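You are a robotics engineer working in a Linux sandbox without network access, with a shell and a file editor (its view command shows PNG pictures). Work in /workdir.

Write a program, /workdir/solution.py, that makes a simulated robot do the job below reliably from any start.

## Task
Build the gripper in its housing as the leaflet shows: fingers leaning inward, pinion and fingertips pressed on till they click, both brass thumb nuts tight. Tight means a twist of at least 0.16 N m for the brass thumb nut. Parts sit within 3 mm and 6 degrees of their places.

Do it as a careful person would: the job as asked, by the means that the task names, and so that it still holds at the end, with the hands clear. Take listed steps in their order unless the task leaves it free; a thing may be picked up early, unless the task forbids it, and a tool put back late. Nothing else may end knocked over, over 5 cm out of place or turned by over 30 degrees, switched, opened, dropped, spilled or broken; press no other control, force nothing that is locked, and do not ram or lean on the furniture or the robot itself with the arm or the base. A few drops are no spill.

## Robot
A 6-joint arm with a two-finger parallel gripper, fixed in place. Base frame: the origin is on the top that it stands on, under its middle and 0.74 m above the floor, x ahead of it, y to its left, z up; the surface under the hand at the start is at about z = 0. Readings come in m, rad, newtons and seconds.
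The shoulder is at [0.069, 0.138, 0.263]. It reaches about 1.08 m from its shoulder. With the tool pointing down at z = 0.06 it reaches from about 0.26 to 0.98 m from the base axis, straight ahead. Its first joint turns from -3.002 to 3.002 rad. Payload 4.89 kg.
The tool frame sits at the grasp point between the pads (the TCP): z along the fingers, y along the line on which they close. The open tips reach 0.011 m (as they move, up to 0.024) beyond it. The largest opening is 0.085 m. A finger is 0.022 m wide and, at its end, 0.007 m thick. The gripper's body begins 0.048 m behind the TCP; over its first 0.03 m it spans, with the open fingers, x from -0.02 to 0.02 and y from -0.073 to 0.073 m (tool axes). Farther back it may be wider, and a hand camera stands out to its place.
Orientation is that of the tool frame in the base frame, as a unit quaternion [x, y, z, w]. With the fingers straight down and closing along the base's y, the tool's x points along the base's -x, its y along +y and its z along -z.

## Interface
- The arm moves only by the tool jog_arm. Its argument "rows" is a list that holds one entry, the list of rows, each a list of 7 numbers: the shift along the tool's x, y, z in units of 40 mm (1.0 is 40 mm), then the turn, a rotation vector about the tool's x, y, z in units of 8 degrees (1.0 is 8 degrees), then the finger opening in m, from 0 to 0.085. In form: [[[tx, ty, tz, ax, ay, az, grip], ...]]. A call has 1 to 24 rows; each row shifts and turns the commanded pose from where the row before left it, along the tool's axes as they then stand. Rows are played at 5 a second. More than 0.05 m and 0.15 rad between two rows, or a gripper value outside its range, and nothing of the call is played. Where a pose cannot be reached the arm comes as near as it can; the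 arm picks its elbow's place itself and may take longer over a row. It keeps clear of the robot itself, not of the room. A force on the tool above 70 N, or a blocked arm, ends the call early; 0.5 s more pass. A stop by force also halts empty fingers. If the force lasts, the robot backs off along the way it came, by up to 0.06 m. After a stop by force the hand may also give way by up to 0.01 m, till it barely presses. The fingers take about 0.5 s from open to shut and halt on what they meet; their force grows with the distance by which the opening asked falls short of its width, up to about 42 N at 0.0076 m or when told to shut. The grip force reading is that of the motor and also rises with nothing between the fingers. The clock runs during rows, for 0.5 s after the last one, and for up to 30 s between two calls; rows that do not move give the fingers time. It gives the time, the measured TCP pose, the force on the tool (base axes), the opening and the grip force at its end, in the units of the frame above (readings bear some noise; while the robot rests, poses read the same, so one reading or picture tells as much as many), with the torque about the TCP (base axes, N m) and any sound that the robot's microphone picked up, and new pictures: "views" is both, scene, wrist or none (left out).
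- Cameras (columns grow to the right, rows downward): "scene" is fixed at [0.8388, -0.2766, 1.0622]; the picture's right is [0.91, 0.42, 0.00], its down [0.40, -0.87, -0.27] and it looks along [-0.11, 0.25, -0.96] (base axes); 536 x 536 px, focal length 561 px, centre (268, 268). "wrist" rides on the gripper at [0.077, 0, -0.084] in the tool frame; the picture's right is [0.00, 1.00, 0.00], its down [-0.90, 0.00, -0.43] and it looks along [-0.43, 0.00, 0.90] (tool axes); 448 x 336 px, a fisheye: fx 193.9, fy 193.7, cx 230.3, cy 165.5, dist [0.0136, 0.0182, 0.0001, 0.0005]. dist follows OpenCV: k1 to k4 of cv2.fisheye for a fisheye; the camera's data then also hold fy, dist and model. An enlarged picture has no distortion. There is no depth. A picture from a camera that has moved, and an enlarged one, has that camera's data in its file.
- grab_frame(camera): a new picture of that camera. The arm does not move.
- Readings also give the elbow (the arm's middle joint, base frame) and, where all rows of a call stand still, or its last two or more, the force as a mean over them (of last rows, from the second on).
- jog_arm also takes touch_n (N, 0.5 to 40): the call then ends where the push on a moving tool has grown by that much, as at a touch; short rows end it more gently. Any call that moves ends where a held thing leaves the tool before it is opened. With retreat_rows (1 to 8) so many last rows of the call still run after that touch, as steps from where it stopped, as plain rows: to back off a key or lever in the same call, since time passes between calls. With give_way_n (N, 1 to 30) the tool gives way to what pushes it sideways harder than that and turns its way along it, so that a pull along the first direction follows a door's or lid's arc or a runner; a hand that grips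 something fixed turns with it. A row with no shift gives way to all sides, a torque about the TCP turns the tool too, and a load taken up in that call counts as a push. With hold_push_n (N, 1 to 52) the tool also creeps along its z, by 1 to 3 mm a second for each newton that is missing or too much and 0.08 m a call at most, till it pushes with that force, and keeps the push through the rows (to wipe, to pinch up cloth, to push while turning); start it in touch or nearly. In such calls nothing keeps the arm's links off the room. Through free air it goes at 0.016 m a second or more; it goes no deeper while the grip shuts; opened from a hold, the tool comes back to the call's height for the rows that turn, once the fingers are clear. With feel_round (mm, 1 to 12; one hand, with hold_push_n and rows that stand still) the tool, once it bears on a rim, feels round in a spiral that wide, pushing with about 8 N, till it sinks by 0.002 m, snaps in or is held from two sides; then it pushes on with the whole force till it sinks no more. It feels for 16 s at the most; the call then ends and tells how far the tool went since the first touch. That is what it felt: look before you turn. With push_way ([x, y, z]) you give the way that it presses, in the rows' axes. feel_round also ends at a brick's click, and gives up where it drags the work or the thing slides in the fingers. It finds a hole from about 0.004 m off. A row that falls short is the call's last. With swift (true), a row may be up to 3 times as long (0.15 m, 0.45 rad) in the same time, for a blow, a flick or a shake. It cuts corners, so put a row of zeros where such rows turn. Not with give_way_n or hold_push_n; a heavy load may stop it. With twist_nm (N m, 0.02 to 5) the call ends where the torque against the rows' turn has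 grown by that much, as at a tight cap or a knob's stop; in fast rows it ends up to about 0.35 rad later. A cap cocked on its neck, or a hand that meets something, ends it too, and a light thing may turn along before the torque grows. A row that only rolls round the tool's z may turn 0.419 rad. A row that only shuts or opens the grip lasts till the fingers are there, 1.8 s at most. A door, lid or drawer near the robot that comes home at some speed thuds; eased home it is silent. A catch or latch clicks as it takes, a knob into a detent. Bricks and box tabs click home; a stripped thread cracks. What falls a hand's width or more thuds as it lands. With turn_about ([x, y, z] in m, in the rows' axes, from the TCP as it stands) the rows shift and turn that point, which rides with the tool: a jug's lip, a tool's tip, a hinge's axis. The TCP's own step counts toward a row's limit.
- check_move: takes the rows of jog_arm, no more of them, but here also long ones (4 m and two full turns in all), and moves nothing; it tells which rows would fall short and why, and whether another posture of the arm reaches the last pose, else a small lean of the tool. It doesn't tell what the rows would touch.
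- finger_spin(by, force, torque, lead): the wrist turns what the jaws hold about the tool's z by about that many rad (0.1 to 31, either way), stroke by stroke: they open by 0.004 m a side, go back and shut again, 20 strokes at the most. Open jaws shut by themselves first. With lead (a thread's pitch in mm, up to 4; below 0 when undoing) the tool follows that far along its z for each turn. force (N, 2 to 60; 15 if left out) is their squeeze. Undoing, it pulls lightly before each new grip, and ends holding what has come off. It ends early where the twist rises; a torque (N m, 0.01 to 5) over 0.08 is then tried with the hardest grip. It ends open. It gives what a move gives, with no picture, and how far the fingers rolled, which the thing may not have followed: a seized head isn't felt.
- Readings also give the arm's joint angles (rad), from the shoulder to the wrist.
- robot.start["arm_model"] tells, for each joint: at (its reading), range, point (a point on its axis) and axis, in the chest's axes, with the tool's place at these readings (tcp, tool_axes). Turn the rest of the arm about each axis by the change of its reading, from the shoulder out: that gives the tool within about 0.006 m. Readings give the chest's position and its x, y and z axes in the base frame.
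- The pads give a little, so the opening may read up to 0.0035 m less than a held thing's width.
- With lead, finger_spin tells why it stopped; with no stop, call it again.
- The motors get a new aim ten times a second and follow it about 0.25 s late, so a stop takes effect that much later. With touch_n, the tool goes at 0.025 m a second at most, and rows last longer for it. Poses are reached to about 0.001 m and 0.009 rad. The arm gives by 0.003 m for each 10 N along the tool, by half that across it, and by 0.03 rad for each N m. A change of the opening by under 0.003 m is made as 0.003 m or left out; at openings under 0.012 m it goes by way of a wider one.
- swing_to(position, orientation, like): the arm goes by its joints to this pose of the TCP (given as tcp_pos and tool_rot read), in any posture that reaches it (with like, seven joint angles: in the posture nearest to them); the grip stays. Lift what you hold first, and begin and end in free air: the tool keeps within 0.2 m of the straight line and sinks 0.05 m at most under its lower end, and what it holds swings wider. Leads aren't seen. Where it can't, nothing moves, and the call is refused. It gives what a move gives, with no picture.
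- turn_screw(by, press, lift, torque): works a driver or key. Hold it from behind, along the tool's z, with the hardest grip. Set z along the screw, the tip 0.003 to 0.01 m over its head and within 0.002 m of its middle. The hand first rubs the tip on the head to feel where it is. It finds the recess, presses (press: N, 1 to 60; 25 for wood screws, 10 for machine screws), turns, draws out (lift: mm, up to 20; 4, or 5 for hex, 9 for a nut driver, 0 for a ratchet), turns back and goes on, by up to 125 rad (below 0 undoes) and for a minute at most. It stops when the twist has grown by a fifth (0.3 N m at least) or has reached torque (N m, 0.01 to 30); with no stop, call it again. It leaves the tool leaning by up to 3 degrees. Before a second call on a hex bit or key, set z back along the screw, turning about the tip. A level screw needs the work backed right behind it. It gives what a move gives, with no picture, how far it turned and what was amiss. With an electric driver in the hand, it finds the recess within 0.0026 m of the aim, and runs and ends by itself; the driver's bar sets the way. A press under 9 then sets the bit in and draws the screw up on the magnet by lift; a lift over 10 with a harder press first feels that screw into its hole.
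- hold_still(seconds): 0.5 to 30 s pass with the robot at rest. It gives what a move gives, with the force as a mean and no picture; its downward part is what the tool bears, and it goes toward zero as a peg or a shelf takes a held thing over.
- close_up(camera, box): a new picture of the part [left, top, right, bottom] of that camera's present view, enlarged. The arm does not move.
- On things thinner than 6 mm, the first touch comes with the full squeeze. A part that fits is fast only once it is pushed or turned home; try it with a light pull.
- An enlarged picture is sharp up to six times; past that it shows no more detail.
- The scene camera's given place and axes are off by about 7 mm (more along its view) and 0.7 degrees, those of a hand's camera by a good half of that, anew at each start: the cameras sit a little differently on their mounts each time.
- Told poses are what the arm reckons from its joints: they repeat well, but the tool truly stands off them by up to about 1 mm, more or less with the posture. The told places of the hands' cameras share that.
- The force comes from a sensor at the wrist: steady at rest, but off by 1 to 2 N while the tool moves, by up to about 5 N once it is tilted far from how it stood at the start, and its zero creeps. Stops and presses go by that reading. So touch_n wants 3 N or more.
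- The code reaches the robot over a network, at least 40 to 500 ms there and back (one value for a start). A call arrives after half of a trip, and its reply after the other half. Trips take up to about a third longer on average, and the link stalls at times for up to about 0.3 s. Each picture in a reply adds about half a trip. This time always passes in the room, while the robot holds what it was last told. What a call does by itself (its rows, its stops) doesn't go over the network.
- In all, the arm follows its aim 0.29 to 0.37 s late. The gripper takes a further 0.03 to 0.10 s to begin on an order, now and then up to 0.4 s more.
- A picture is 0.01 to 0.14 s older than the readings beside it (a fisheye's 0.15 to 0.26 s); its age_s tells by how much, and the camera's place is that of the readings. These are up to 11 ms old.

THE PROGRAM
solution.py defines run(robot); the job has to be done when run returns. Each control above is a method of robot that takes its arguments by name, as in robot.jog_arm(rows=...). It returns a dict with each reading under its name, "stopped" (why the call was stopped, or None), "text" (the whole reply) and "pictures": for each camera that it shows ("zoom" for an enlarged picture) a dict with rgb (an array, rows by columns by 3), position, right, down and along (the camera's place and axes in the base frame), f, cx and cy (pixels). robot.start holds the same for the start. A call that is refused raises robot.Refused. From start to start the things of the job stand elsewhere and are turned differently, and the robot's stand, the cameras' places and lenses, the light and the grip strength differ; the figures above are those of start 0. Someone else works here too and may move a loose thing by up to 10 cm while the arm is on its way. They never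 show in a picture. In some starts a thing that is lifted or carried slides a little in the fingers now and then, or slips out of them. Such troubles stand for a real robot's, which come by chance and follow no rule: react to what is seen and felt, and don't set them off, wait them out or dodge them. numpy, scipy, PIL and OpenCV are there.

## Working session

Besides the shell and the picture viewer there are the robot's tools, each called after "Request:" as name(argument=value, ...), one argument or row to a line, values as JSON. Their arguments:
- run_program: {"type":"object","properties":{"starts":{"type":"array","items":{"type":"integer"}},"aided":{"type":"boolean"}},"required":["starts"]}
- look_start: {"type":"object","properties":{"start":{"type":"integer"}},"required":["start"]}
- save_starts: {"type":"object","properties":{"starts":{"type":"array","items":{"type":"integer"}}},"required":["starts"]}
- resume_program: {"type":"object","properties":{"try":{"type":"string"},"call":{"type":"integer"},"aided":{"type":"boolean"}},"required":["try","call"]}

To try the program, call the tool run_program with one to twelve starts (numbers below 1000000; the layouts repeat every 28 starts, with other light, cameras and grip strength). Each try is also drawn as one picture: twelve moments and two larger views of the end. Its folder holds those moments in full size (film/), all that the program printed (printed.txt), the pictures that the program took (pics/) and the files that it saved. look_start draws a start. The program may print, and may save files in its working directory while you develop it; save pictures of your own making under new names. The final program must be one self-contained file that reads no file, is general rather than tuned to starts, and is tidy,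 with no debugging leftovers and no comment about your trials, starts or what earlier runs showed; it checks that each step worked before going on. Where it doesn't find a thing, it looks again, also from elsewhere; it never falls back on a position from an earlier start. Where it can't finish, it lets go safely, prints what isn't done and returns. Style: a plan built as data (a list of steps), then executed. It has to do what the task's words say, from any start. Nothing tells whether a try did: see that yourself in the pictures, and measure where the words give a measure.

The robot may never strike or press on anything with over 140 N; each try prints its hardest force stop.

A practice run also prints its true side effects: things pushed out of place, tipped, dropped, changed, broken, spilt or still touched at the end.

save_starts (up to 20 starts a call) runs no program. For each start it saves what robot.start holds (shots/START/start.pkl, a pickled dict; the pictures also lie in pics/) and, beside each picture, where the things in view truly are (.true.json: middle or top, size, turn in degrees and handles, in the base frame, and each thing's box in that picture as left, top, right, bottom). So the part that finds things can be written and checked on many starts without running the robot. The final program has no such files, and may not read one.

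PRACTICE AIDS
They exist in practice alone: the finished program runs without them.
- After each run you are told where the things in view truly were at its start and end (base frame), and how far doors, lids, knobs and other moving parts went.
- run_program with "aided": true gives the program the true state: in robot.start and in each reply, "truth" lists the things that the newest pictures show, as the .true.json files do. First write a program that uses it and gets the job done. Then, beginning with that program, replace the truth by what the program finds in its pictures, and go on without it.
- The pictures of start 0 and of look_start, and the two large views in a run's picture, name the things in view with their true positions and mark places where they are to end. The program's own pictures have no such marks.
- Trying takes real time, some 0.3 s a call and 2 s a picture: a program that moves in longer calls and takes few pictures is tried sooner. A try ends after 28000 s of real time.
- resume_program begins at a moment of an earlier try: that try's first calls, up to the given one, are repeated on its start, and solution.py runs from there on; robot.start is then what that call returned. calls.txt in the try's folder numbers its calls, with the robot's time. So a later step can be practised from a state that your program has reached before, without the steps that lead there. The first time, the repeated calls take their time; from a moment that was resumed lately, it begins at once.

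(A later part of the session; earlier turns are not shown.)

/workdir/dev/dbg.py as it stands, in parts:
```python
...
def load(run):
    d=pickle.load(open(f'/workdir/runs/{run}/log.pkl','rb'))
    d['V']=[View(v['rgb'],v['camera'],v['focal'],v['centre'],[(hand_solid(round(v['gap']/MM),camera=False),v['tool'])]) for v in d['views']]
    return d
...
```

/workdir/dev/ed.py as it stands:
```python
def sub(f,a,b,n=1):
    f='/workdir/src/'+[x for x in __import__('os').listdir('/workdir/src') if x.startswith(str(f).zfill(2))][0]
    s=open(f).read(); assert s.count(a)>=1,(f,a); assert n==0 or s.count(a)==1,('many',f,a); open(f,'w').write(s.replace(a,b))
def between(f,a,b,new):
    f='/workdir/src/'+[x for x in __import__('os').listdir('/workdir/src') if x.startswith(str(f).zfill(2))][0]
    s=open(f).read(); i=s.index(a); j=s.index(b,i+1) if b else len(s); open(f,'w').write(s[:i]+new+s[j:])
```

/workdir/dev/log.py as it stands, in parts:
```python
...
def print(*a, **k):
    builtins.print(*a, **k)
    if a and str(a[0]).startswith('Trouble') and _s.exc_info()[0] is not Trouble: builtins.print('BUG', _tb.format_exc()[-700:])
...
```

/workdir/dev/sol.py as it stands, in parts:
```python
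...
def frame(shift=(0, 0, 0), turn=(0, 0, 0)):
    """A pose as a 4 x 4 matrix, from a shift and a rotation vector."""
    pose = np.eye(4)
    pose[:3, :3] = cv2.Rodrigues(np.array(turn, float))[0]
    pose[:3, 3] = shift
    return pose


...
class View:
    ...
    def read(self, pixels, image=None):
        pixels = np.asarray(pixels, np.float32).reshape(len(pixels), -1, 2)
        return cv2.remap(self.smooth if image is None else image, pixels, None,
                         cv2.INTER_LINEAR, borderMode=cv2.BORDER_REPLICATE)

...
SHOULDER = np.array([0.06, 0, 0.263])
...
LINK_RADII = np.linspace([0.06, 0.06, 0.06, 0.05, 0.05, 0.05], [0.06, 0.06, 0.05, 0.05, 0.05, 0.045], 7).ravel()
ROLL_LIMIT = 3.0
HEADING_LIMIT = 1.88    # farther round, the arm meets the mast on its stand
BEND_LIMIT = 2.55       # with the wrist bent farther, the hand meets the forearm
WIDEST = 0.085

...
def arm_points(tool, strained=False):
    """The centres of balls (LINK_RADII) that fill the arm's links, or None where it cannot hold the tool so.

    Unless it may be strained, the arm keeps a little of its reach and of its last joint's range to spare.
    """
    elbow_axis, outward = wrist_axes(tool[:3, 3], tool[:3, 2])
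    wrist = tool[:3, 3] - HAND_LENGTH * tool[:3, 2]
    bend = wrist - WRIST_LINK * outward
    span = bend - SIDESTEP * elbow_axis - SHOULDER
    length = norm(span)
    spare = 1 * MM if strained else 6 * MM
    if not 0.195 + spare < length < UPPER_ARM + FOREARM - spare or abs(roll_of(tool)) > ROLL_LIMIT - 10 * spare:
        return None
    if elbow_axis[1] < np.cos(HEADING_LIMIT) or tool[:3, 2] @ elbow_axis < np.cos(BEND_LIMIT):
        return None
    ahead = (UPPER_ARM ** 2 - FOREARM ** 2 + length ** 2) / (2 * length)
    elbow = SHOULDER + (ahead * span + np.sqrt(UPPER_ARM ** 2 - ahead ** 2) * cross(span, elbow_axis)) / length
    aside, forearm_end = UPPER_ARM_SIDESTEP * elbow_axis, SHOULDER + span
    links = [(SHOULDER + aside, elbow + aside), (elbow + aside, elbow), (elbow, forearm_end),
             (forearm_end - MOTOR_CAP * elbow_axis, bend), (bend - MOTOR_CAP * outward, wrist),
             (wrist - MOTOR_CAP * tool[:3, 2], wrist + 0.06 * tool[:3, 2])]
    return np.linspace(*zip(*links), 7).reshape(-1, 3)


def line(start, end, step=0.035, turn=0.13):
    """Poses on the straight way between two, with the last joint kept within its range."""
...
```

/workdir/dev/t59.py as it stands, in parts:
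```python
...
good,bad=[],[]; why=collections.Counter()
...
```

```bash
cd /workdir && cat dev/t59.py && cat dev/probe.py && cat src/60_room.py
```

```text
from dbg import *
import re,glob,collections
out=sum((pickle.load(open(f,'rb')) for f in sorted(glob.glob('../runs/*/probe.pkl'))),[])
good,bad=[],[]; why=collections.Counter()
for ps,t in out:
    m=re.search(r'\(row (\d+): ([^;]*)',t)
    if not m: good+=ps[1::2]+ps[-1:]; continue
    k=int(m.group(1)); why[m.group(2)]+=1; good+=ps[1:k]; bad.append((ps[k],t))
print(why,len(good),len(bad))
def feats(tool):
    P=arm_points(tool,True)
    if P is None: return None
    P=P.reshape(7,6,3); R=LINK_RADII.reshape(7,6); hs=hand_solid(85)
    up=np.linspace(P[0,0],P[-1,0],20); fore=np.linspace(P[0,2],P[-1,2],20); col=np.linspace((0.06,0,0.1),(0.06,0,0.3),10); sh=np.linspace(SHOULDER,P[0,0],6)
    hd=lambda pts: hs.distance(apply(inv(tool),pts)).min()
    dd=lambda a,b: norm(a[:,None]-b,axis=2).min()
    ea,_=wrist_axes(tool[:3,3],tool[:3,2])
    return dict(span=norm(P[-1,2]-SHOULDER),hand_up=hd(up),hand_fore=hd(fore),hand_col=hd(col),w1_up=dd(P[:,3],up),w2_up=dd(P[:,4],up),w3_up=dd(P[:,5],up),w_col=dd(P[:,3:].reshape(-1,3),col),w3_fore=dd(P[:,5],fore),
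      lean=np.arctan2((P[-1,0]-P[0,0])@cross(ea,EZ),(P[-1,0]-P[0,0])[2]),heading=np.arctan2(-ea[0],ea[1]),bend=np.arccos(tool[:3,2]@ea))
if __name__=='__main__':
    G=[f for f in map(feats,good) if f]; B=[f for f in (feats(p) for p,_ in bad) if f]
    for k in G[0]:
        g=np.array([f[k] for f in G]); b=np.array([f[k] for f in B]); print('%-9s good'%k,np.percentile(g,[0,0.5,2,10,100])*1000//1,'bad',np.percentile(b,[0,25,50,75,100])*1000//1)


import pickle, time
def run(robot):
    b = Bench(Arm(robot)); a = b.arm; a.opening = WIDEST; b.find_fixtures(); a.swing_by(0); room = b.room(); H = b.housing.pose
    rng = np.random.default_rng(1); out = []
    while len(out) < 330:
        p = apply(H, (rng.uniform(-0.5, 0.45), rng.uniform(-0.36, 0.25), 0))
        if rng.random() < 0.6:
            t = b.sighting(p, rng.choice([0.2, 0.27, 0.37]), LEANS[rng.integers(len(LEANS))], rng.uniform(-2.8, 2.8))
            if room.clearance(t, 0.03) < 0.015: continue
        else:
            t = frame(p + 0.03 * EZ, rng.uniform(0, 7) * EZ) @ frame(turn=(np.pi + rng.choice(TILTS)) * EY)
            if room.clear_down_to(t, [0.03]) < LEAST_GAP: continue
        if norm((t[:3, 3] - HAND_LENGTH * t[:3, 2] - SHOULDER)[:2]) > 0.46 and norm((t[:3, 3] - SHOULDER)[:2]) > 0.42: continue
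        r = room.route(a.aim, t, 0.03)
        if r is None: continue
        r = [p for p, q in zip(r, [a.aim] + r) if max(apart(p, q)) > 1e-5]
        ps = [a.aim] + [r[i] for i in np.unique(np.linspace(0, len(r) - 1, 24).round().astype(int))]
        rows = [np.r_[(inv(u) @ v)[:3, 3] / 0.04, turn_of(inv(u) @ v) / (8 * DEG), 0.085].tolist() for u, v in zip(ps, ps[1:])]
        try: rep = robot.check_move(rows=[rows]); txt = rep['text']
        except robot.Refused as e: txt = 'REFUSED ' + str(e)
        out.append((ps, txt))
    pickle.dump(out, open('probe.pkl', 'wb')); print(len(out))
# ---------------------------------------------------------------- keeping clear

HOVER = 0.05        # the hand waits this high over a part
CRUISE = 0.075      # on long ways it passes over the tallest part, wherever that may be
DOUBT = 0.06        # the hand's outline is less sure by this much for each metre behind the TCP


def lowest_of(solid, poses, doubt=0.0):
    """The height of a solid's lowest point in one pose or several, less the doubt for each metre behind its origin."""
    heights = poses[..., 2, :3] @ solid.corners.T - doubt * np.maximum(-solid.corners[:, 2], 0)
    return heights.min(-1) + poses[..., 2, 3]


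class Room:
    """The bench and the bodies (shape, pose) on it, for telling where the arm may go.

    Barred are the tool's poses that it could not get to, although they seemed free.
    """

    def __init__(self, housing, bodies, barred=()):
        self.housing, self.table, self.barred = housing, housing[2, 3], barred
        self.margin = 0.0
        self.backward = unit(housing[:3, 1] * (1, 1, 0))
        # A robot that stands close to the wall may come as near to it as its own shoulder must.
        self.wall = max(self.backward @ housing[:3, 3] + WALL,
                        self.backward @ SHOULDER + UPPER_ARM_SIDESTEP + LINK_RADII[0] + MM)
        self.bodies = [*bodies, (NEXT_KIT, housing), (STAND, np.eye(4))]
        self.points = np.vstack([apply(pose, shape.cloud) for shape, pose in self.bodies])
        self.owners = np.repeat(range(len(self.bodies)), [len(shape.cloud) for shape, _ in self.bodies])
        self.tree = KDTree(self.points)

    def with_margin(self, margin):
        """The same room, in which the hand wants so much more space, and more still when it leans."""
        room = copy(self)
        room.margin = margin
        return room

    def bars(self, tool):
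        return any(distance < 8 * MM and angle < 8 * DEG for distance, angle in map(partial(apart, tool), self.barred))

    def gap_to(self, solid, pose, doubt=0.0):
        """The free space round a solid, up to 3 cm, less the doubt for each metre behind its origin."""
        near = self.tree.query_ball_point(apply(pose, solid.middle), solid.radius + 0.03)
        local = apply(inv(pose), self.points[near])
        local = local[((local > solid.corners.min(0) - 0.04) & (local < solid.corners.max(0) + 0.04)).all(1)]
        gap = np.min(solid.distance(local) - doubt * np.maximum(-local[:, 2], 0), initial=0.03)
        if 0 < gap < 0.012:
            corners = apply(pose, solid.corners)
            distances, nearest = self.tree.query(corners, distance_upper_bound=0.012)
            for owner in np.unique(self.owners[nearest[distances < 0.012]]):
                shape, place = self.bodies[owner]
                gap = min(gap, shape.distance(apply(inv(place), corners)).min())
        return gap

    def height_of(self, solid, pose, doubt=0.0):
        return lowest_of(solid, pose, doubt) - self.table

    def wall_gap(self, tool):
        links = arm_points(tool, strained=True)
        if links is None:
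            return -1.0
        hand = apply(tool, hand_solid(round(WIDEST / MM)).corners)
        return self.wall - max((links @ self.backward + LINK_RADII).max(), (hand @ self.backward).max() + 0.01)

    def clearance(self, tool, opening, load=None, least_wall_gap=0.0, strained=False):
        """The least free space round the arm, the hand and its load; below zero where it cannot go."""
        links, hand = arm_points(tool, strained), hand_solid(round(opening / MM))
        if links is None or self.wall_gap(tool) < least_wall_gap:
            return -1.0
        links_free = np.minimum(self.tree.query(links, distance_upper_bound=0.1)[0], links[:, 2] - self.table)
        gaps = [(links_free - LINK_RADII).min() - 0.01, self.height_of(hand, tool, DOUBT),
                self.gap_to(hand, tool, DOUBT) - self.margin * (1 + 2 * tilt_of(tool))]
        if load:
            gaps += [gap(load.kind.shape, tool @ load.pose) for gap in (self.gap_to, self.height_of)]
        return min(gaps)

    def clear_down_to(self, tool, openings):
        """The least free space round the hand as it comes straight down to this pose."""
        least = np.inf
        for height, opening in product((0, HOVER, HOVER / 2), openings):
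            least = min(least, self.clearance(raised(tool, height), opening))
            if least < 0:
                break
        return least

    def way_up(self, tool, opening, load):
        """The poses by which to lift a load; one that lies under the housing's edge is first drawn out."""
        shape, poses = load.kind.shape, [raised(tool, 4 * MM)]
        outward = frame(5 * MM * unit((tool - self.housing)[:3, 3] * (1, 1, 0)))

        def is_overhung(pose):
            points = apply(inv(self.housing) @ pose @ load.pose, shape.cloud)
            return any(HOUSING.shape.distance(points + up * EZ).min() < 7 * MM for up in np.arange(0.02, 0.09, 0.01))

        on_table = self.height_of(shape, tool @ load.pose) < 3 * MM
        while on_table and is_overhung(poses[-1]) and self.clearance(outward @ poses[-1], opening, load) > MM:
            poses.append(outward @ poses[-1])
        return [poses[0], poses[-1], raised(poses[-1], HOVER)] if poses[1:] else [raised(tool, HOVER)]

    def over(self, tool, height):
        """The tool's pose at another height, drawn in or out as far as the arm's reach and the wall need."""
        tool, outward = raised(tool, height - tool[2, 3]), unit((tool[:3, 3] - SHOULDER) * (1, 1, 0))
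        poses = (frame(shift * outward) @ tool for shift in sorted(np.arange(-0.2, 0.3, 0.01), key=abs))
        return next((pose for pose in poses if arm_points(pose) is not None and self.wall_gap(pose) > -MM), tool)

    def plain_route(self, start, goal, opening, load):
        """The lowest clear way up, across and down, as poses; None where there is none."""
        free = partial(self.clearance, opening=opening, load=load, strained=True,
                       least_wall_gap=np.clip(self.wall_gap(start), -0.03, -3 * MM))

        def clear(poses, needed):
            return all(free(pose) >= needed for pose in poses)

        least = np.clip(min(free(start), free(goal)) - MM, -5 * MM, 15 * MM)
        lowest = max(start[2, 3], goal[2, 3])
        if apart(start, goal)[0] > 0.08:
            hanging = apply(start @ load.pose, load.kind.shape.corners)[:, 2].min() if load else start[2, 3] - 0.025
            lowest = max(lowest, self.table + CRUISE + start[2, 3] - hanging)
        for across, height in product(sorted({15 * MM, least})[::-1], np.arange(lowest, max(lowest, 0.4) + 0.01, 0.02)):
            corners = [start, self.over(start, height), self.over(goal, height), goal]
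            legs = [line(a, b) if max(apart(a, b)) > 1e-4 else [] for a, b in zip(corners, corners[1:])]
            if clear(legs[1], across) and clear(legs[0] + legs[2], min(least, 5 * MM)):
                return [pose for leg in legs for pose in leg + leg[-1:]]
        return None

    def route(self, start, goal, opening, load=None):
        """A clear way, if need be by first stretching the arm out ahead."""
        poses = self.plain_route(start, goal, opening, load)
        if poses is not None:
            return poses
        elbow_axis, _ = wrist_axes(start[:3, 3], start[:3, 2])
        ahead = 0.5 * cross(elbow_axis, EZ) + SIDESTEP * elbow_axis + 0.08 * EZ
        for turn in sorted(np.arange(-40, 41, 2) * DEG, key=abs):
            via = rolled(SHOULDER + apply(spin(turn), ahead), -EZ, roll_of(start))
            first = self.plain_route(start, via, opening, load)
            second = first and self.plain_route(via, goal, opening, load)
            if second:
                return first + second
        return None
```

```bash
cd /workdir && grep -n "STAND" src/*.py && cd dev && cat > t60.py <<'EOF'
from t59 import *
import cv2
def rec(tool):
    P=arm_points(tool,True)
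    if P is None: return None
    return P.reshape(7,6,3)
G=[p for p in map(rec,good) if p is not None]; B=[p for p in (rec(p) for p,_ in bad) if p is not None]
print(len(G),len(B))
im=np.full((900,1800,3),255,np.uint8)
def px(x,y,o=0): return (int(450+o-y*1000),int(450-x*1000))
for k in range(-4,5):
    cv2.line(im,px(k*0.1,-0.45),px(k*0.1,0.45),(220,220,220)); cv2.line(im,px(-0.45,k*0.1),px(0.45,k*0.1),(220,220,220))
for P in G: cv2.circle(im,px(*P[-1,0,:2]),2,(0,160,0),-1)
for P in B: cv2.circle(im,px(*P[-1,0,:2]),3,(0,0,255),-1)
cv2.circle(im,px(0,0),4,(0,0,0),-1)
for k in range(-4,5):
    cv2.line(im,px(k*0.1,-0.45,900),px(k*0.1,0.45,900),(220,220,220)); cv2.line(im,px(-0.45,k*0.1,900),px(0.45,k*0.1,900),(220,220,220))
for P in G: cv2.circle(im,px(*P[0,2,:2],900),2,(0,160,0),-1)
for P in B: cv2.circle(im,px(*P[0,2,:2],900),3,(0,0,255),-1)
cv2.imwrite('/tmp/m.png',im)
print(bad[0][1])
for P in B[:60]: print(np.round(P[-1,0],3),np.round(P[0,2],3))
EOF
timeout 300 python t60.py
```

```text
src/20_kinds.py:115:STAND = Shape([box(-110, 175, -230, 130, 0, 105), np.add(rod(65, 100, 340), (60, 0, 0))], spacing=5)
src/60_room.py:27:        self.bodies = [*bodies, (NEXT_KIT, housing), (STAND, np.eye(4))]
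Counter({"the arm would meet the robot's body": 56}) 3406 56
3406 56
would fall short: row 13, 14, 15 (row 13: the arm would meet the robot's body; short by 0.006 m and 0.087 rad; no clear posture reaches the last pose from here; it does with the tool turned by [0.052, 0.244, 0.105] rad about the base axes)
[-0.15  0.01  0.67] [-0.03 -0.1   0.67]
[-0.15 -0.01  0.66] [-0.03 -0.11  0.66]
[-0.13 -0.07  0.67] [ 0.01 -0.12  0.67]
[-0.13 -0.09  0.67] [ 0.02 -0.13  0.67]
[-0.15 -0.01  0.66] [-0.03 -0.11  0.66]
[-0.15 -0.06  0.66] [-0.01 -0.13  0.66]
[-0.14 -0.05  0.67] [ 0.01 -0.12  0.67]
[-0.15  0.01  0.67] [-0.03 -0.1   0.67]
[-0.14 -0.04  0.67] [-0.   -0.11  0.67]
[-0.16  0.01  0.66] [-0.05 -0.1   0.66]
[-0.13 -0.06  0.67] [ 0.01 -0.12  0.67]
[-0.14 -0.03  0.67] [ 0.   -0.11  0.67]
[-0.16  0.03  0.66] [-0.06 -0.1   0.66]
[-0.15 -0.03  0.66] [-0.02 -0.12  0.66]
[-0.13 -0.06  0.67] [ 0.01 -0.12  0.67]
[-0.15  0.02  0.67] [-0.04 -0.1   0.67]
[-0.15 -0.02  0.67] [-0.02 -0.11  0.67]
[-0.15  0.    0.66] [-0.04 -0.11  0.66]
[-0.14 -0.04  0.67] [ 0.   -0.11  0.67]
[-0.14 -0.02  0.67] [-0.02 -0.11  0.67]
[-0.15  0.01  0.67] [-0.03 -0.1   0.67]
[-0.14 -0.06  0.67] [ 0.01 -0.12  0.67]
[-0.15 -0.    0.66] [-0.04 -0.11  0.66]
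[-0.15 -0.04  0.66] [-0.02 -0.12  0.66]
[-0.14 -0.01  0.67] [-0.01 -0.1   0.67]
[-0.17 -0.03  0.66] [-0.04 -0.13  0.66]
[-0.14 -0.04  0.67] [-0.   -0.12  0.67]
[-0.16 -0.01  0.66] [-0.05 -0.11  0.66]
[-0.14 -0.06  0.67] [ 0.01 -0.12  0.67]
[-0.17 -0.    0.65] [-0.06 -0.12  0.65]
[-0.14 -0.01  0.67] [-0.01 -0.1   0.67]
[-0.15 -0.04  0.66] [-0.02 -0.12  0.66]
[-0.14 -0.05  0.67] [ 0.01 -0.12  0.67]
[-0.17 -0.    0.66] [-0.05 -0.11  0.66]
[-0.17  0.04  0.65] [-0.08 -0.09  0.65]
[-0.15  0.03  0.66] [-0.05 -0.09  0.66]
[-0.14 -0.04  0.67] [ 0.   -0.11  0.67]
[-0.07  0.27  0.6 ] [-0.15  0.14  0.6 ]
[-0.15  0.02  0.66] [-0.05 -0.1   0.66]
[-0.14  0.    0.67] [-0.02 -0.1   0.67]
[-0.16 -0.    0.66] [-0.04 -0.11  0.66]
[-0.13 -0.05  0.67] [ 0.01 -0.12  0.67]
[-0.14  0.01  0.67] [-0.03 -0.1   0.67]
[-0.15  0.    0.66] [-0.03 -0.1   0.66]
[-0.15  0.02  0.66] [-0.05 -0.1   0.66]
[-0.15 -0.02  0.66] [-0.03 -0.12  0.66]
[-0.14 -0.05  0.67] [ 0.01 -0.12  0.67]
[-0.17  0.01  0.66] [-0.06 -0.11  0.66]
[-0.13 -0.07  0.67] [ 0.02 -0.12  0.67]
[-0.13 -0.05  0.67] [ 0.01 -0.11  0.67]
[-0.15  0.01  0.67] [-0.03 -0.1   0.67]
[-0.13 -0.07  0.67] [ 0.01 -0.12  0.67]
[-0.15  0.03  0.66] [-0.06 -0.09  0.66]
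[-0.14 -0.05  0.67] [ 0.   -0.12  0.67]
[-0.14 -0.02  0.67] [-0.   -0.1   0.67]
[-0.13 -0.07  0.67] [ 0.01 -0.12  0.67]
```

View /tmp/m.png

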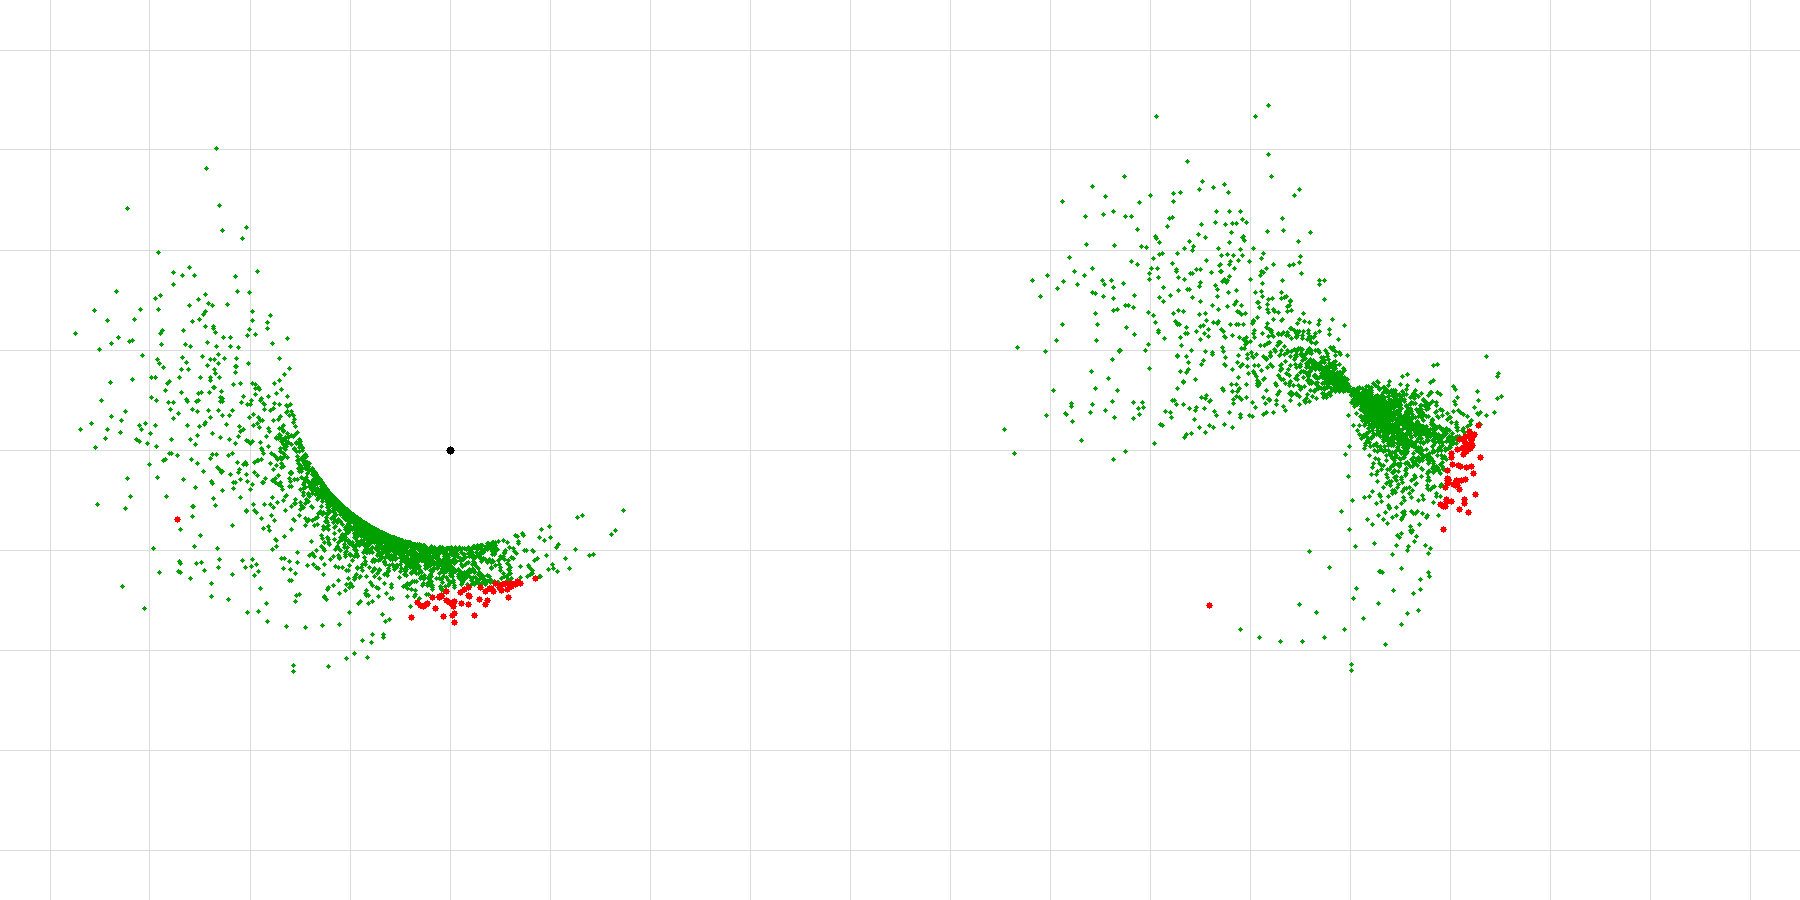

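```bash
cd /workdir/dev && cat > t61.py <<'EOF'
from t59 import *
def rec(tool):
    P=arm_points(tool,True)
    return None if P is None else P
G=np.array([p for p in map(rec,good) if p is not None]); B=np.array([p for p in (rec(p) for p,_ in bad) if p is not None])
res=[]
for mx in np.arange(-0.4,-0.15,0.01):
  for my in np.arange(-0.2,0.1,0.01):
    g=(norm(G[...,:2]-(mx,my),axis=2)-LINK_RADII).min(1); b=(norm(B[...,:2]-(mx,my),axis=2)-LINK_RADII).min(1)
    r=np.sort(b)[-2]
    res.append(((g<r).sum(),mx,my,r,g.min()))
res.sort(); 
for r in res[:12]: print(np.round(r,3))
EOF
timeout 300 python t61.py; cd ..; sed -n 105,117p src/20_kinds.py; cat src/50_arm.py
```

```text
Counter({"the arm would meet the robot's body": 56}) 3406 56
[40.   -0.4  -0.08  0.21  0.14]
[44.   -0.39 -0.08  0.2   0.13]
[47.   -0.35 -0.07  0.16  0.09]
[48.   -0.38 -0.08  0.19  0.12]
[50.   -0.37 -0.07  0.18  0.1 ]
[50.   -0.36 -0.07  0.17  0.1 ]
[52.   -0.38 -0.07  0.19  0.11]
[52.   -0.34 -0.07  0.15  0.08]
[55.   -0.39 -0.07  0.2   0.12]
[55.   -0.37 -0.08  0.18  0.11]
[57.   -0.4  -0.09  0.22  0.14]
[58.   -0.4  -0.07  0.21  0.13]
           [((0, 0, 11.5), EZ, 23), *by_corners((0, 0, 11.5), 22, 18, (EZ, EY)),
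            *by_corners((0, 0, 11.5), 22, 15, (EZ, EX)), *by_corners((0, 0, 14), 15.4, 18)], 2, usual=2)
ROLLER = Kind("roller of the next kit", Shape([rod(6.5, 0, 16)], loop(ring(3.3, 16), EZ)), "brass", fold=20)

# The bench, in the housing's frame: the wall behind it, and the room of the next kit and its leaflet.
WALL = 0.37
NEXT_KIT = Shape([box(405, 600, -180, 150, 0, 22)], spacing=4)
NEXT_LEAFLET = Shape([rect(390, 850, 150, 151, 0) + rect(390, 850, 284, 285, 265)], spacing=4)

# The robot's own stand, in the base frame.
STAND = Shape([box(-110, 175, -230, 130, 0, 105), np.add(rod(65, 100, 340), (60, 0, 0))], spacing=5)


# ---------------------------------------------------------------- the arm and its cameras

class Arm:
    """Moves the tool, works the fingers and takes pictures.

    `aim` is the pose that the arm was told, `tool` the pose that it has.
    """

    def __init__(self, robot):
        self.robot = robot
        self.lens = robot.start["pictures"]["wrist"]
        self.opening = min(WIDEST, robot.start["finger_gap"])
        self.note(robot.start)
        self.aim = self.tool
        self.told_mount = inv(self.tool) @ camera_pose(self.lens)
        self.mount_error = np.eye(4)
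        self.pictures = 1
        self.clicked = False

    @property
    def mount(self):
        return self.told_mount @ self.mount_error

    def note(self, reply):
        self.tool = frame(reply["tcp_pos"], Rotation.from_quat(reply["tool_rot"]).as_rotvec())
        self.gap = reply["finger_gap"]

    def call(self, control, **arguments):
        try:
            reply = getattr(self.robot, control)(**arguments)
        except self.robot.Refused as refusal:
            raise Trouble(f"{control} was refused: {refusal}") from None
        self.note(reply)
        self.clicked |= any(sound in str(reply.get("heard")) for sound in ("snap", "click"))
        return reply

    def follow(self, poses, rest=0, **guards):
        """Aim at the poses in turn and rest for some rows; tells why it stopped early or short, if it did."""
        aims = [self.aim, *poses, *rest * (poses[-1:] or [self.aim])]
        for first in range(0, len(aims) - 1, 24):
            leg = aims[first:first + 25]
            steps = [inv(a) @ b for a, b in zip(leg, leg[1:])]
            rows = [np.r_[step[:3, 3] / 0.04, turn_of(step) / (8 * DEG), self.opening].tolist() for step in steps]
            stopped = self.call("jog_arm", rows=[rows], **guards)["stopped"]
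            distance, angle = apart(leg[-1], self.tool)
            if poses and (distance > 8 * MM or angle > 4 * DEG):
                stopped = stopped or "it fell short"
            self.aim = self.tool if stopped or distance > 2.5 * MM or angle > 1.2 * DEG else leg[-1]
            if stopped:
                return stopped
        return None

    def move(self, *tools, rest=0, step=0.035, **guards):
        """Go straight through some poses nearby, allowing for how far the tool stands off its aim."""
        aims = [self.aim, *(tool @ inv(self.tool) @ self.aim for tool in tools)]
        return self.follow([pose for a, b in zip(aims, aims[1:]) for pose in line(a, b, step)], rest, **guards)

    def rise(self, height, **options):
        return self.move(raised(self.tool, height), **options)

    def swing_by(self, turn):
        """Turn the arm about its shoulder; it ends within the range in which ways can be planned."""
        elbow_axis, _ = wrist_axes(self.tool[:3, 3], self.tool[:3, 2])
        heading = np.arctan2(-elbow_axis[0], elbow_axis[1])
        turn = np.clip(heading + turn, 0.1 - HEADING_LIMIT, HEADING_LIMIT - 0.1) - heading
        if turn:
            self.move(frame(SHOULDER, turn * EZ) @ frame(-SHOULDER) @ self.tool, rest=2, touch_n=12)

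    def set_fingers(self, opening):
        self.opening = float(np.clip(opening, 0, WIDEST))
        self.follow([], rest=3)

    def scene_view(self):
        picture = self.robot.grab_frame(camera="scene")["pictures"]["scene"]
        return View(picture["rgb"], camera_pose(picture), picture["f"], (picture["cx"], picture["cy"]))

    def wrist_view(self, point, radius):
        """An enlarged picture of the ball round a point, from where the hand stands."""
        lens, size = self.lens, np.array(self.lens["rgb"].shape[1::-1])
        local = apply(inv(self.tool @ self.mount), point)
        off_axis = np.arctan2(norm(local[:2]), local[2])
        bent = off_axis * np.polyval([*lens["dist"][::-1], 1], off_axis ** 2)
        half = np.clip(lens["f"] * np.arctan(radius / norm(local)), size[0] / 12, size[1] / 2.4)
        centre = np.clip((lens["cx"], lens["cy"]) + lens["f"] * bent * unit(local[:2]), half, size - half)
        window = np.r_[centre - half, centre + half].round().astype(int).tolist()
        picture = self.robot.close_up(camera="wrist", box=window)["pictures"]["zoom"]
        self.steady_by(camera_pose(picture))
        return View(picture["rgb"], self.tool @ self.mount, picture["f"], (picture["cx"], picture["cy"]),
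                    [(hand_solid(round(self.gap / MM), camera=False), self.tool)])

    def steady_by(self, camera):
        """The camera's told place is steadier than the tool's, so take the tool's from it."""
        self.pictures += 1
        self.told_mount = part_way(self.told_mount, inv(self.tool) @ camera, 1 / self.pictures)
        self.tool = camera @ inv(self.told_mount)
```

```bash
cd /workdir && cat src/70_bench.py
```

```text
# ---------------------------------------------------------------- the bench

RIM = 0.08                              # the height of the housing's walls
SIGHT = unit(np.array([-0.2, 0, 1]))    # a line of sight past the fingers, in the tool frame
LEANS = [0, 0.2, *(size * 1j ** quarter for size in (0.4, 0.7) for quarter in np.arange(0, 4, 0.5))]
SURVEY = [(way * x, y, 0) for way, y in ((1, -0.05), (-1, 0.13), (1, -0.23)) for x in np.linspace(-0.33, 0.33, 5)]
FAINT, LIKELY, CLEAR = 0.3, 0.42, 0.5   # the support for a part that may be there, up to one that is
SOUGHT = (FINGER, TIP, PINION, NUT, ROLLER, SERVO, RACK, COVER)


def overlap(a, b):
    inside = a.kind.shape.distance(apply(inv(a.pose) @ b.pose, b.kind.shape.cloud))
    return inside.min() < -1.5 * MM or norm(a.middle - b.middle) < 0.01


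def likeliest(things, kind):
    return max((thing for thing in things if thing.kind is kind), key=lambda thing: thing.support, default=None)


class Bench:
    """What is known of the things on the bench, and the ways to look at them."""

    def __init__(self, arm):
        self.arm = arm
        self.housing = self.leaflet = self.held = None
        self.loose, self.fitted = [], []
        self.fallen = set()     # the kinds of which a part may lie any way up
        self.hints = []         # spots where such a part may lie askew
        self.barred = []

    @property
    def table(self):
        return self.housing.pose[2, 3]

    def fixed_bodies(self):
        return [self.housing.body, self.leaflet.body, *(thing.body for thing in self.fitted),
                (NEXT_LEAFLET, self.housing.pose)]

    def bodies(self, but=None):
        return self.fixed_bodies() + [thing.body for thing in self.loose if thing is not but]

    def room(self, but=None):
        return Room(self.housing.pose, self.bodies(but), self.barred)

    @contextmanager
    def attempting(self, tool):
        """If there is trouble in getting to this pose or working there, it is barred till the next part is taken."""
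        try:
            yield
        except Trouble:
            self.barred.append(tool)
            raise

    def travel(self, goal):
        """Take the tool to a pose by a clear way; where that is narrow, go slowly and stop at a touch."""
        arm, room, opening = self.arm, self.room(), max(self.arm.gap, self.arm.opening)
        poses = room.route(arm.aim, goal, opening, self.held)
        if poses is None:
            raise Trouble("there is no clear way for the arm")
        near = [room.clearance(pose, opening, self.held, -1, True) < 0.012 for pose in (arm.aim, *poses)]
        for narrow, leg in groupby(range(len(poses)), lambda i: near[i] or near[i + 1]):
            stopped = arm.follow([poses[i] for i in leg], rest=2, **{"touch_n": 12} if narrow else {})
            if stopped:
                raise Trouble(f"the arm stopped on its way: {stopped}")

    def sighting(self, point, distance, lean, roll):
        """The tool's pose that has the camera at this distance from the point.

        The lean is a complex number: radians away from the shoulder, and to the left.
        """
        outward = unit((point - SHOULDER) * (1, 1, 0))
        along = -frame(turn=np.imag(lean) * outward + np.real(lean) * cross(outward, EZ))[:3, 2]
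        tool = frame(point)
        for _ in range(3):
            tool = rolled(tool[:3, 3], along, roll)
            tool[:3, 3] = point - tool[:3, :3] @ (distance * SIGHT + self.arm.mount[:3, 3])
        return tool

    def face(self, points, distance, but=None, slant=0.0, unlike=()):
        """Take the camera to where it sees these points best: at about this slant, and unlike some earlier views."""
        arm, room, bodies, middle = self.arm, self.room(), self.bodies(but), points.mean(0)
        now = roll_of(arm.tool)

        def cost(tool):
            eye = apply(tool, arm.mount[:3, 3])
            way = unit(eye - middle)
            return (abs(np.arccos(way[2]) - slant) + 0.3 * tilt_of(tool) + 0.06 * abs(roll_of(tool) - now)
                    + 2 * hidden(eye, points, bodies).mean()
                    + 5 * sum(max(0, way @ unit(view.eye - middle) - 0.75) for view in unlike))

        for farther in (0, 0.05, 0.1, 0.15):
            tools = [self.sighting(middle, distance + farther, lean, roll)
                     for lean, roll in product(LEANS, np.linspace(-2.8, 2.8, 9))]
            for tool in sorted((tool for tool in tools if arm_points(tool) is not None), key=cost):
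                if not room.bars(tool) and room.clearance(tool, arm.gap, self.held) > 0.015:
                    with self.attempting(tool):
                        return self.travel(tool)
        raise Trouble("the camera cannot get to look there")

    def get_to_know(self):
        self.arm.opening = WIDEST
        self.find_fixtures()
        self.arm.swing_by(0)
        self.calibrate()
        self.survey()

    def wide_views(self):
        """Pictures of the bench from both cameras; for further ones the arm swings to either side."""
        for turn in (0.4, -0.8, 0.4):
            scene = self.arm.scene_view()
            yield scene
            yield self.arm.wrist_view(scene.point_at(scene.centre, 0), 0.5)
            self.arm.swing_by(turn)

    def find_fixtures(self):
        """Find the housing and the leaflet behind it."""
        for housing, view in map(find_housing, self.wide_views()):
            if housing.support >= 0.47:
                ways = [(pose, find_leaflet(view, pose)) for pose in (housing.pose, housing.pose @ spin(np.pi))]
                merits = [support(view, HOUSING.shape, pose) + leaflet.support for pose, leaflet in ways]
                housing.pose, leaflet = ways[np.argmax(merits)]
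                if leaflet.support > FAINT / 2:
                    self.housing, self.leaflet = housing, leaflet
                    return
        raise Trouble("the housing and its leaflet are not to be seen")

    def calibrate(self):
        """Look at the housing from all round and at the pads, to learn its true pose and that of the hand's camera."""
        arm, housing, room = self.arm, self.housing, self.room()
        leaflet, facing = inv(housing.pose) @ self.leaflet.pose, spin(turn_of(housing.pose)[2])
        views, sights, pad_views = [], [], []
        for lean, roll in ((0, -2.4), (0.4, -1.6), (0, -0.8), (-0.3, 0), (0, 0.8), (0.4, 1.6), (0, 2.4)):
            foot = np.mean([sight.pose[:3, 3] for sight in (housing, *sights[-2:])], 0)
            tool = self.sighting(foot + 0.07 * EZ, 0.24, lean, roll)
            if room.clearance(tool, arm.gap) < 0.015:
                continue
            self.travel(tool)
            view = arm.wrist_view(foot + 0.07 * EZ, 0.095)
            sight = match(view, HOUSING, foot * (1, 1, 0), 0.05, [facing], 10 * DEG)
            if sight.support > FAINT / 2:
                views.append(view)
                sights.append(sight)
            if len(views) % 3 == 1:
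                pad_views.append(arm.wrist_view(tool[:3, 3], 0.065))
        if len(views) < 4:
            raise Trouble("the housing does not show from close by")
        housing.pose, error = fit_housing_and_mount(views, *guess_housing_and_mount(views, sights), 0.5 * DEG)
        error = inv(arm.told_mount) @ fit_mount(pad_views, arm.told_mount @ error)
        housing.pose, arm.mount_error = fit_housing_and_mount(views, housing.pose, error, 0)
        self.leaflet.pose = housing.pose @ leaflet

    def notice(self, view, least=FAINT):
        """Bring the list of loose parts up to date with a picture; those in full view need the least support."""
        view = bare = view.among(self.fixed_bodies())

        def in_full_view(thing):
            return bare.shows(apply(thing.pose, thing.kind.shape.cloud)).mean() > 0.9

        for thing in filter(in_full_view, self.loose):
            thing.pose = fit_pose(thing.kind.shape, [view], thing.pose, ON_TABLE, 3 * MM)
            thing.support = likeness(view, thing.kind, thing.pose)
        view = view.among([thing.body for thing in self.loose if thing.support >= CLEAR])
        for kind in SOUGHT:
            rests = kind.rests if kind in self.fallen else kind.rests[:kind.usual]
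            for spot in spots_for(view, kind, self.table):
                x, y, _ = apply(inv(self.housing.pose), spot)
                if -0.53 < x < 0.47 and abs(y) < WALL:
                    thing = match(view, kind, spot, 0.015 + 0.2 * kind.shape.radius, rests)
                    if self.enter(thing) and thing.support >= CLEAR:
                        view = view.among([thing.body])
                    elif kind in self.fallen:
                        self.hints.append(replace(thing, pose=frame(spot) @ kind.rests[0]))
        self.loose = [thing for thing in self.loose if thing.support >= least or not in_full_view(thing)]

    def enter(self, thing):
        """Add a part to the loose ones, unless something likelier has its place."""
        if thing.support < FAINT or overlap(self.housing, thing):
            return False
        rivals = [other for other in self.loose if overlap(thing, other)]
        if any(other.support > thing.support for other in rivals):
            return False
        self.loose = [other for other in self.loose if other not in rivals] + [thing]
        return True

    def look_over(self, point):
        with suppress(Trouble):
            self.face(point[None], 0.27)
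            self.notice(self.arm.wrist_view(point, 0.135))

    def survey(self, shift=(0, 0, 0), until=None):
        """Look over the table round the housing, if wanted only till a part of some kind is seen."""
        for spot in SURVEY:
            self.look_over(apply(self.housing.pose, np.add(spot, shift)))
            if any(thing.kind is until and thing.support >= CLEAR for thing in self.loose):
                return

    def inspect(self, guess, slant=0.3):
        """Look closely at a part and its neighbours; gives the part as it really lies (or None), and the picture."""
        kind, radius, facing = guess.kind, guess.kind.shape.radius, guess.pose[:3, 2]
        self.face(apply(guess.pose, kind.shape.skin[::8]), 0.2, guess, slant)
        self.notice(self.arm.wrist_view(guess.middle, 0.11), LIKELY)
        guess = min((thing for thing in self.loose if thing.kind is kind and norm(thing.middle - guess.middle) < 0.03),
                    key=lambda thing: norm(thing.middle - guess.middle), default=guess)
        self.loose = [thing for thing in self.loose if thing is not guess]
        sure = [thing.body for thing in self.loose if thing.support >= CLEAR and not overlap(thing, guess)]
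        view = self.arm.wrist_view(guess.middle, radius + 0.02).among(self.fixed_bodies() + sure)
        thing = match(view, kind, np.r_[guess.middle[:2], self.table], 0.01 + 0.1 * radius, kind.rests, thorough=True)
        return self.accept(thing, CLEAR, facing), view

    def accept(self, thing, least, facing):
        """The part, now listed in place of whatever was thought to lie there; None if its support is too small."""
        if thing.support < least:
            return None
        thing.suppose_facing(facing)
        self.loose = [other for other in self.loose if not overlap(thing, other)] + [thing]
        return thing

    def misfit(self, thing):
        """How far a part is from just touching the table or other things."""
        others = [other.body for other in self.loose if not overlap(thing, other)]
        room = Room(self.housing.pose, self.fixed_bodies() + others)
        return abs(min(room.gap_to(*thing.body), room.height_of(*thing.body)))

    def study(self, kind, point, rise=None):
        """Look from three sides for a part that may lie any way: on the table, or within some rise of a point."""
        radius, views = kind.shape.radius, []
        if rise is None:
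            point, rise = np.r_[point[:2], self.table + 0.004 + radius / 2], radius / 2
        aside = 0.008 + 0.5 * radius
        for slant in (0, 0.55, 0.55):
            self.face(point[None], 0.23, slant=slant, unlike=views)
            views.append(self.arm.wrist_view(point, radius + aside + 0.6 * rise).among(self.fixed_bodies()))
        thing = match_askew(views, kind, guesses_askew(views, kind, point, (aside, aside, rise)), self.misfit)
        return self.accept(thing, LIKELY, EZ), views[0]

    def spots_on_housing(self, kind):
        """Points on the housing where a part of this kind may lie: its colour, where no such part belongs."""
        top = apply(self.housing.pose, (0, 0, RIM + 0.005))
        self.face(top[None], 0.25)
        view = self.arm.wrist_view(top, 0.135)
        alike = [thing.body for thing in self.fitted if thing.kind.colour == kind.colour]
        colour = "yellow" if kind is NUT else kind.colour   # steel glares like brass
        evidence = (view.colours[colour] & ~view.colours["black"] & ~view.cover_mask(alike + view.blockers, 2)
                    & view.cover_mask([self.housing.body], 0 if kind.colour == "grey" else 12))
        return [view.point_at(pixel, top[2])
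                for pixel in clusters(evidence, 2 * kind.shape.radius / view.pixel_size(top), 0.04, 2)]

    def sightings(self, kind, left):
        """Close looks at ever less likely places for a part; each gives the part (or None) and a picture."""
        if left:
            yield self.inspect(left)
            yield self.study(kind, left.middle)
        for shift, slant in ((None, 0.3), ((0, 0, 0), 0.5), ((-0.1, 0.08, 0), 0), ((0.08, -0.06, 0), 0.6)):
            if shift:
                self.survey(shift, until=kind)
                self.fallen.add(kind)
            if kind in self.fallen:
                for spot in self.spots_on_housing(kind):
                    yield self.study(kind, spot, 0.035)
            for _ in range(5):
                if guess := likeliest(self.loose, kind):
                    yield self.inspect(guess, slant)
            for _ in range(3):
                if hint := likeliest(self.hints, kind):
                    self.hints = [other for other in self.hints if norm(other.middle - hint.middle) > 0.03]
                    yield self.study(kind, hint.middle)

    def find(self, kind, left=None):
        """A loose part of this kind and a close picture of it; if one was just left somewhere, that one."""
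        for thing, view in self.sightings(kind, left):
            if thing:
                return thing, view
        raise Trouble(f"no {kind.name} is to be seen")
```

```bash
cd /workdir/dev && cat > t61.py <<'EOF'
from t59 import *
def rec(tool):
    P=arm_points(tool,True)
    return None if P is None else P.reshape(7,6,3)
G=np.array([p for p in map(rec,good) if p is not None]); B=np.array([p for p in (rec(p) for p,_ in bad) if p is not None])
res=[]
for e in (0,0.03,0.06):
 pg=G[:,-1,0]+e*(G[:,-1,0]-G[:,0,2])/0.158; pb=B[:,-1,0]+e*(B[:,-1,0]-B[:,0,2])/0.158
 for mx in np.arange(-0.4,-0.15,0.01):
  for my in np.arange(-0.2,0.1,0.01):
    g=norm(pg[:,:2]-(mx,my),axis=1); b=norm(pb[:,:2]-(mx,my),axis=1)
    r=np.sort(b)[-2]
    res.append(((g<r).sum(),e,mx,my,r,g.min()))
res.sort(); 
for r in res[:12]: print(np.round(np.array(r)*1000))
# where do good links come close to the region behind
for P in G:
    Q=P.reshape(-1,3)
    if Q[:,0].min()<-0.19: print(np.round(P[-1,0]*1000),np.round(P[0,2]*1000))
EOF
timeout 300 python t61.py; ls ../shots/23/pics ../runs/067_start138
```

```text
Counter({"the arm would meet the robot's body": 56}) 3406 56
[26000.     0.  -400.   -80.   272.   252.]
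[29000.     0.  -350.   -70.   222.   209.]
[30000.     0.  -390.   -80.   263.   245.]
[32000.     0.  -340.   -70.   214.   202.]
[34000.     0.  -380.   -80.   254.   237.]
[36000.     0.  -370.   -70.   242.   223.]
[36000.     0.  -360.   -70.   232.   216.]
[38000.     0.  -380.   -70.   252.   231.]
[39000.     0.  -370.   -80.   245.   230.]
[41000.     0.  -390.   -70.   262.   238.]
[43000.     0.  -400.   -90.   276.   259.]
[43000.     0.  -400.   -70.   272.   246.]
[-97. -24. 688.] [ 54.  20. 688.]
[-117.   43.  678.] [ 35.  87. 678.]
[-139.  122.  651.] [ 13. 166. 651.]
[-139.  122.  651.] [ 13. 166. 651.]
[-192.   78.  631.] [-140.  -71.  631.]
[-209.  103.  614.] [-175.  -51.  614.]
[-104.   -1.  686.] [ 49.  41. 686.]
[-115.   42.  679.] [ 37.  84. 679.]
[-130.   95.  664.] [ 23. 137. 664.]
[-146.  154.  637.] [  7. 195. 637.]
[-154.  183.  618.] [ -1. 225. 618.]
[-98. -25. 687.] [ 53.  23. 687.]
[-111.   17.  683.] [ 39.  64. 683.]
[-128.   70.  670.] [ 22. 118. 670.]
[-128.   70.  670.] [ 22. 118. 670.]
[-93. -39. 688.] [ 59.   3. 688.]
[-105.    3.  685.] [ 48.  45. 685.]
[-119.   56.  676.] [ 33.  98. 676.]
[-136.  117.  655.] [ 16. 159. 655.]
[-136.  117.  655.] [ 16. 159. 655.]
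[-203.   95.  620.] [-163.  -58.  620.]
[-216.  121.  601.] [-195.  -35.  601.]
[-222.  156.  582.] [-221.   -2.  582.]
[-216.  156.  587.] [-215.   -2.  587.]
[-163.  203.  602.] [-192.   47.  602.]
[-150.  222.  598.] [-192.   69.  598.]
[-207.   83.  620.] [-160.  -68.  620.]
[-190.   88.  631.] [-143.  -63.  631.]
../runs/067_start138:
calls.txt
film
film.png
pics
printed.txt
probe.pkl
solution.py

../shots/23/pics:
000_scene.json
000_scene.png
000_scene.true.json
000_wrist.json
000_wrist.png
000_wrist.true.json
```

```bash
cd /workdir/dev && cat > /tmp/e1.py <<'EOF'
from ed import *
sub(40,'''HEADING_LIMIT = 1.88    # farther round, the arm meets the mast on its stand
''','''HEADING_LIMIT = 1.88    # farther round, the arm meets the mast on its stand
MAST, MAST_GAP = (-0.35, -0.07), 0.222  # and leaning back, its elbow has to keep so far from this point
''')
sub(40,'''    links = [(SHOULDER + aside, elbow + aside)''','''    if norm((elbow + aside)[:2] - MAST) < MAST_GAP + spare:
        return None
    links = [(SHOULDER + aside, elbow + aside)''')
EOF
python -c "exec(open('/tmp/e1.py').read())" && cd .. && ./build.sh dev/log.py && cd dev && cat > t62.py <<'EOF'
from dbg import *
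import glob
from t59 import good,bad
print('good excluded',sum(arm_points(p,True) is None for p in good),'bad kept',sum(arm_points(p,True) is not None for p,_ in bad))
seen=set()
for f in sorted(glob.glob('../shots/*/start.pkl')):
    s=pickle.load(open(f,'rb')); n=int(f.split('/')[2])
    t=frame(s['tcp_pos'],Rotation.from_quat(s['tool_rot']).as_rotvec())
    P=arm_points(t,True)
    d=None if P is None else round(float(norm(P.reshape(7,6,3)[-1,0,:2]-MAST)),3)
    if P is None or d<0.3: print(n,n%28,np.round(t[:3,3],3),d)
EOF
timeout 300 python t62.py; cat t58.py; cat t8.py | head -50
```

```text
Counter({"the arm would meet the robot's body": 56}) 3406 56
good excluded 34 bad kept 1
2000 12 [0.33 0.2  0.32] 0.276
2004 16 [-0.12  0.44  0.31] 0.258
2011 23 [0.13 0.06 0.35] None
2039 23 [0.13 0.06 0.35] None
2056 12 [0.33 0.2  0.3 ] 0.283
2078 6 [-0.14 -0.36  0.39] None
23 23 [0.13 0.06 0.35] None
3 3 [0.33 0.2  0.34] 0.272
6 6 [ 0.01 -0.53  0.36] None
78 22 [-0.12 -0.77  0.26] None
917 21 [-0.15  0.47  0.35] 0.259
919 23 [0.13 0.06 0.35] None
922 26 [-0.08  0.56  0.38] 0.287
940 16 [-0.13  0.44  0.3 ] 0.258
945 21 [-0.23  0.53  0.29] 0.266
946 22 [-0.01 -0.56  0.33] None
947 23 [0.13 0.06 0.35] None
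973 21 [0.07 0.5  0.31] 0.29
975 23 [0.13 0.06 0.35] None
978 26 [0.2  0.45 0.37] 0.286
# routes between random look / grip poses and the pose over the housing
from dbg import *
import t56
HL=pickle.load(open('HL28.pkl','rb')); part=int(sys.argv[1]); rng=np.random.default_rng(part); T0=time.time()
b=t56.b; a=b.arm; H0=b.housing.pose.copy(); fitted=[(t.kind,inv(H0)@t.pose) for t in b.fitted]; b.loose=[]
n=bad=0; slow=0
while time.time()-T0<float(sys.argv[2]):
    s=rng.integers(28); H,L=HL[s]; b.housing.pose=H; b.leaflet.pose=L; b.fitted=[Thing(k,H@p) for k,p in fitted]; room=b.room()
    def pick():
        while True:
            p=apply(H,(rng.uniform(-0.45,0.4),rng.uniform(-0.33,0.25),0))
            if rng.random()<0.6:
                t=b.sighting(p,rng.choice([0.2,0.27,0.37]),LEANS[rng.integers(len(LEANS))],rng.uniform(-2.8,2.8))
                if room.clearance(t,0.03)>0.015: return t
            else:
                t=frame(p+0.03*EZ,rng.uniform(0,7)*EZ)@frame(turn=(np.pi+rng.choice(TILTS))*EY)
                if room.clear_down_to(t,[0.03])>LEAST_GAP: return raised(t,HOVER)
    top=b.sighting(apply(H,(0,0,0.085)),0.25,0,0)
    x,y=pick(),pick()
    for name,(u,v) in dict(to=(x,top),back=(top,x),any=(x,y)).items():
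        t0=time.time(); r=room.route(u,v,0.03); n+=1; slow=max(slow,time.time()-t0)
        if r is None:
            bad+=1
            if bad<25: print(s,name,*[(apply(inv(H),t[:3,3]).round(2),'r%.2f'%norm((t[:3,3]-SHOULDER)[:2]),'tilt %.0f wall %.0f'%(tilt_of(t)/DEG,room.wall_gap(t)/MM)) for t in (u,v)],flush=True)
print('routes',n,'failed',bad,'slowest %.1f'%slow)
from mock import *
off=int(sys.argv[1])
for i in [int(a) for a in sys.argv[2:]] or range(28):
    b=bench_for(i); H=b.housing.pose; t=time.time()
    b.loose=[true_thing(x,off if x['name']=='fingertip' else 0) for x in truth(i) if x['name'] in NAME and x['name']!='roller']
    for th in b.loose: th.pose[2,3]+=H[2,3]
    out=[]
    for n,st in enumerate(PLAN):
        kind=st.kind; seat=H@frame(np.array(st.at)*MM,st.yaw*DEG*EZ)
        c=[x for x in b.loose if x.kind is kind]
        if not c: out.append(kind.name[-3:]+'?'); continue
        th=c[0]; room=b.room(th); s=kind.name[-3:]
        for k in range(4):
            try: g,p=next_move(th,seat,room)
            except Trouble as e: s+='FAIL'; break
            gap=min(room.gap_to(hand_solid(round(g.wide/MM)),raised(g.tool_for(th.pose),h),.06) for h in (0,.025,.05))/MM
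            if gap<5: s+='[%.1f]'%gap
            if p is None: s+='(%d)'%(g.width*1000); break
            s+='>%d/%d'%(round(tilt_of(g.tool_for(th.pose))/DEG),round(tilt_of(g.tool_for(p.pose))/DEG)); th.pose=p.outcome(kind).pose
        b.loose.remove(th); b.fitted.append(Thing(kind,seat)); out.append(s)
    print(i,' '.join(out),'%.0fs'%(time.time()-t),flush=True)
```

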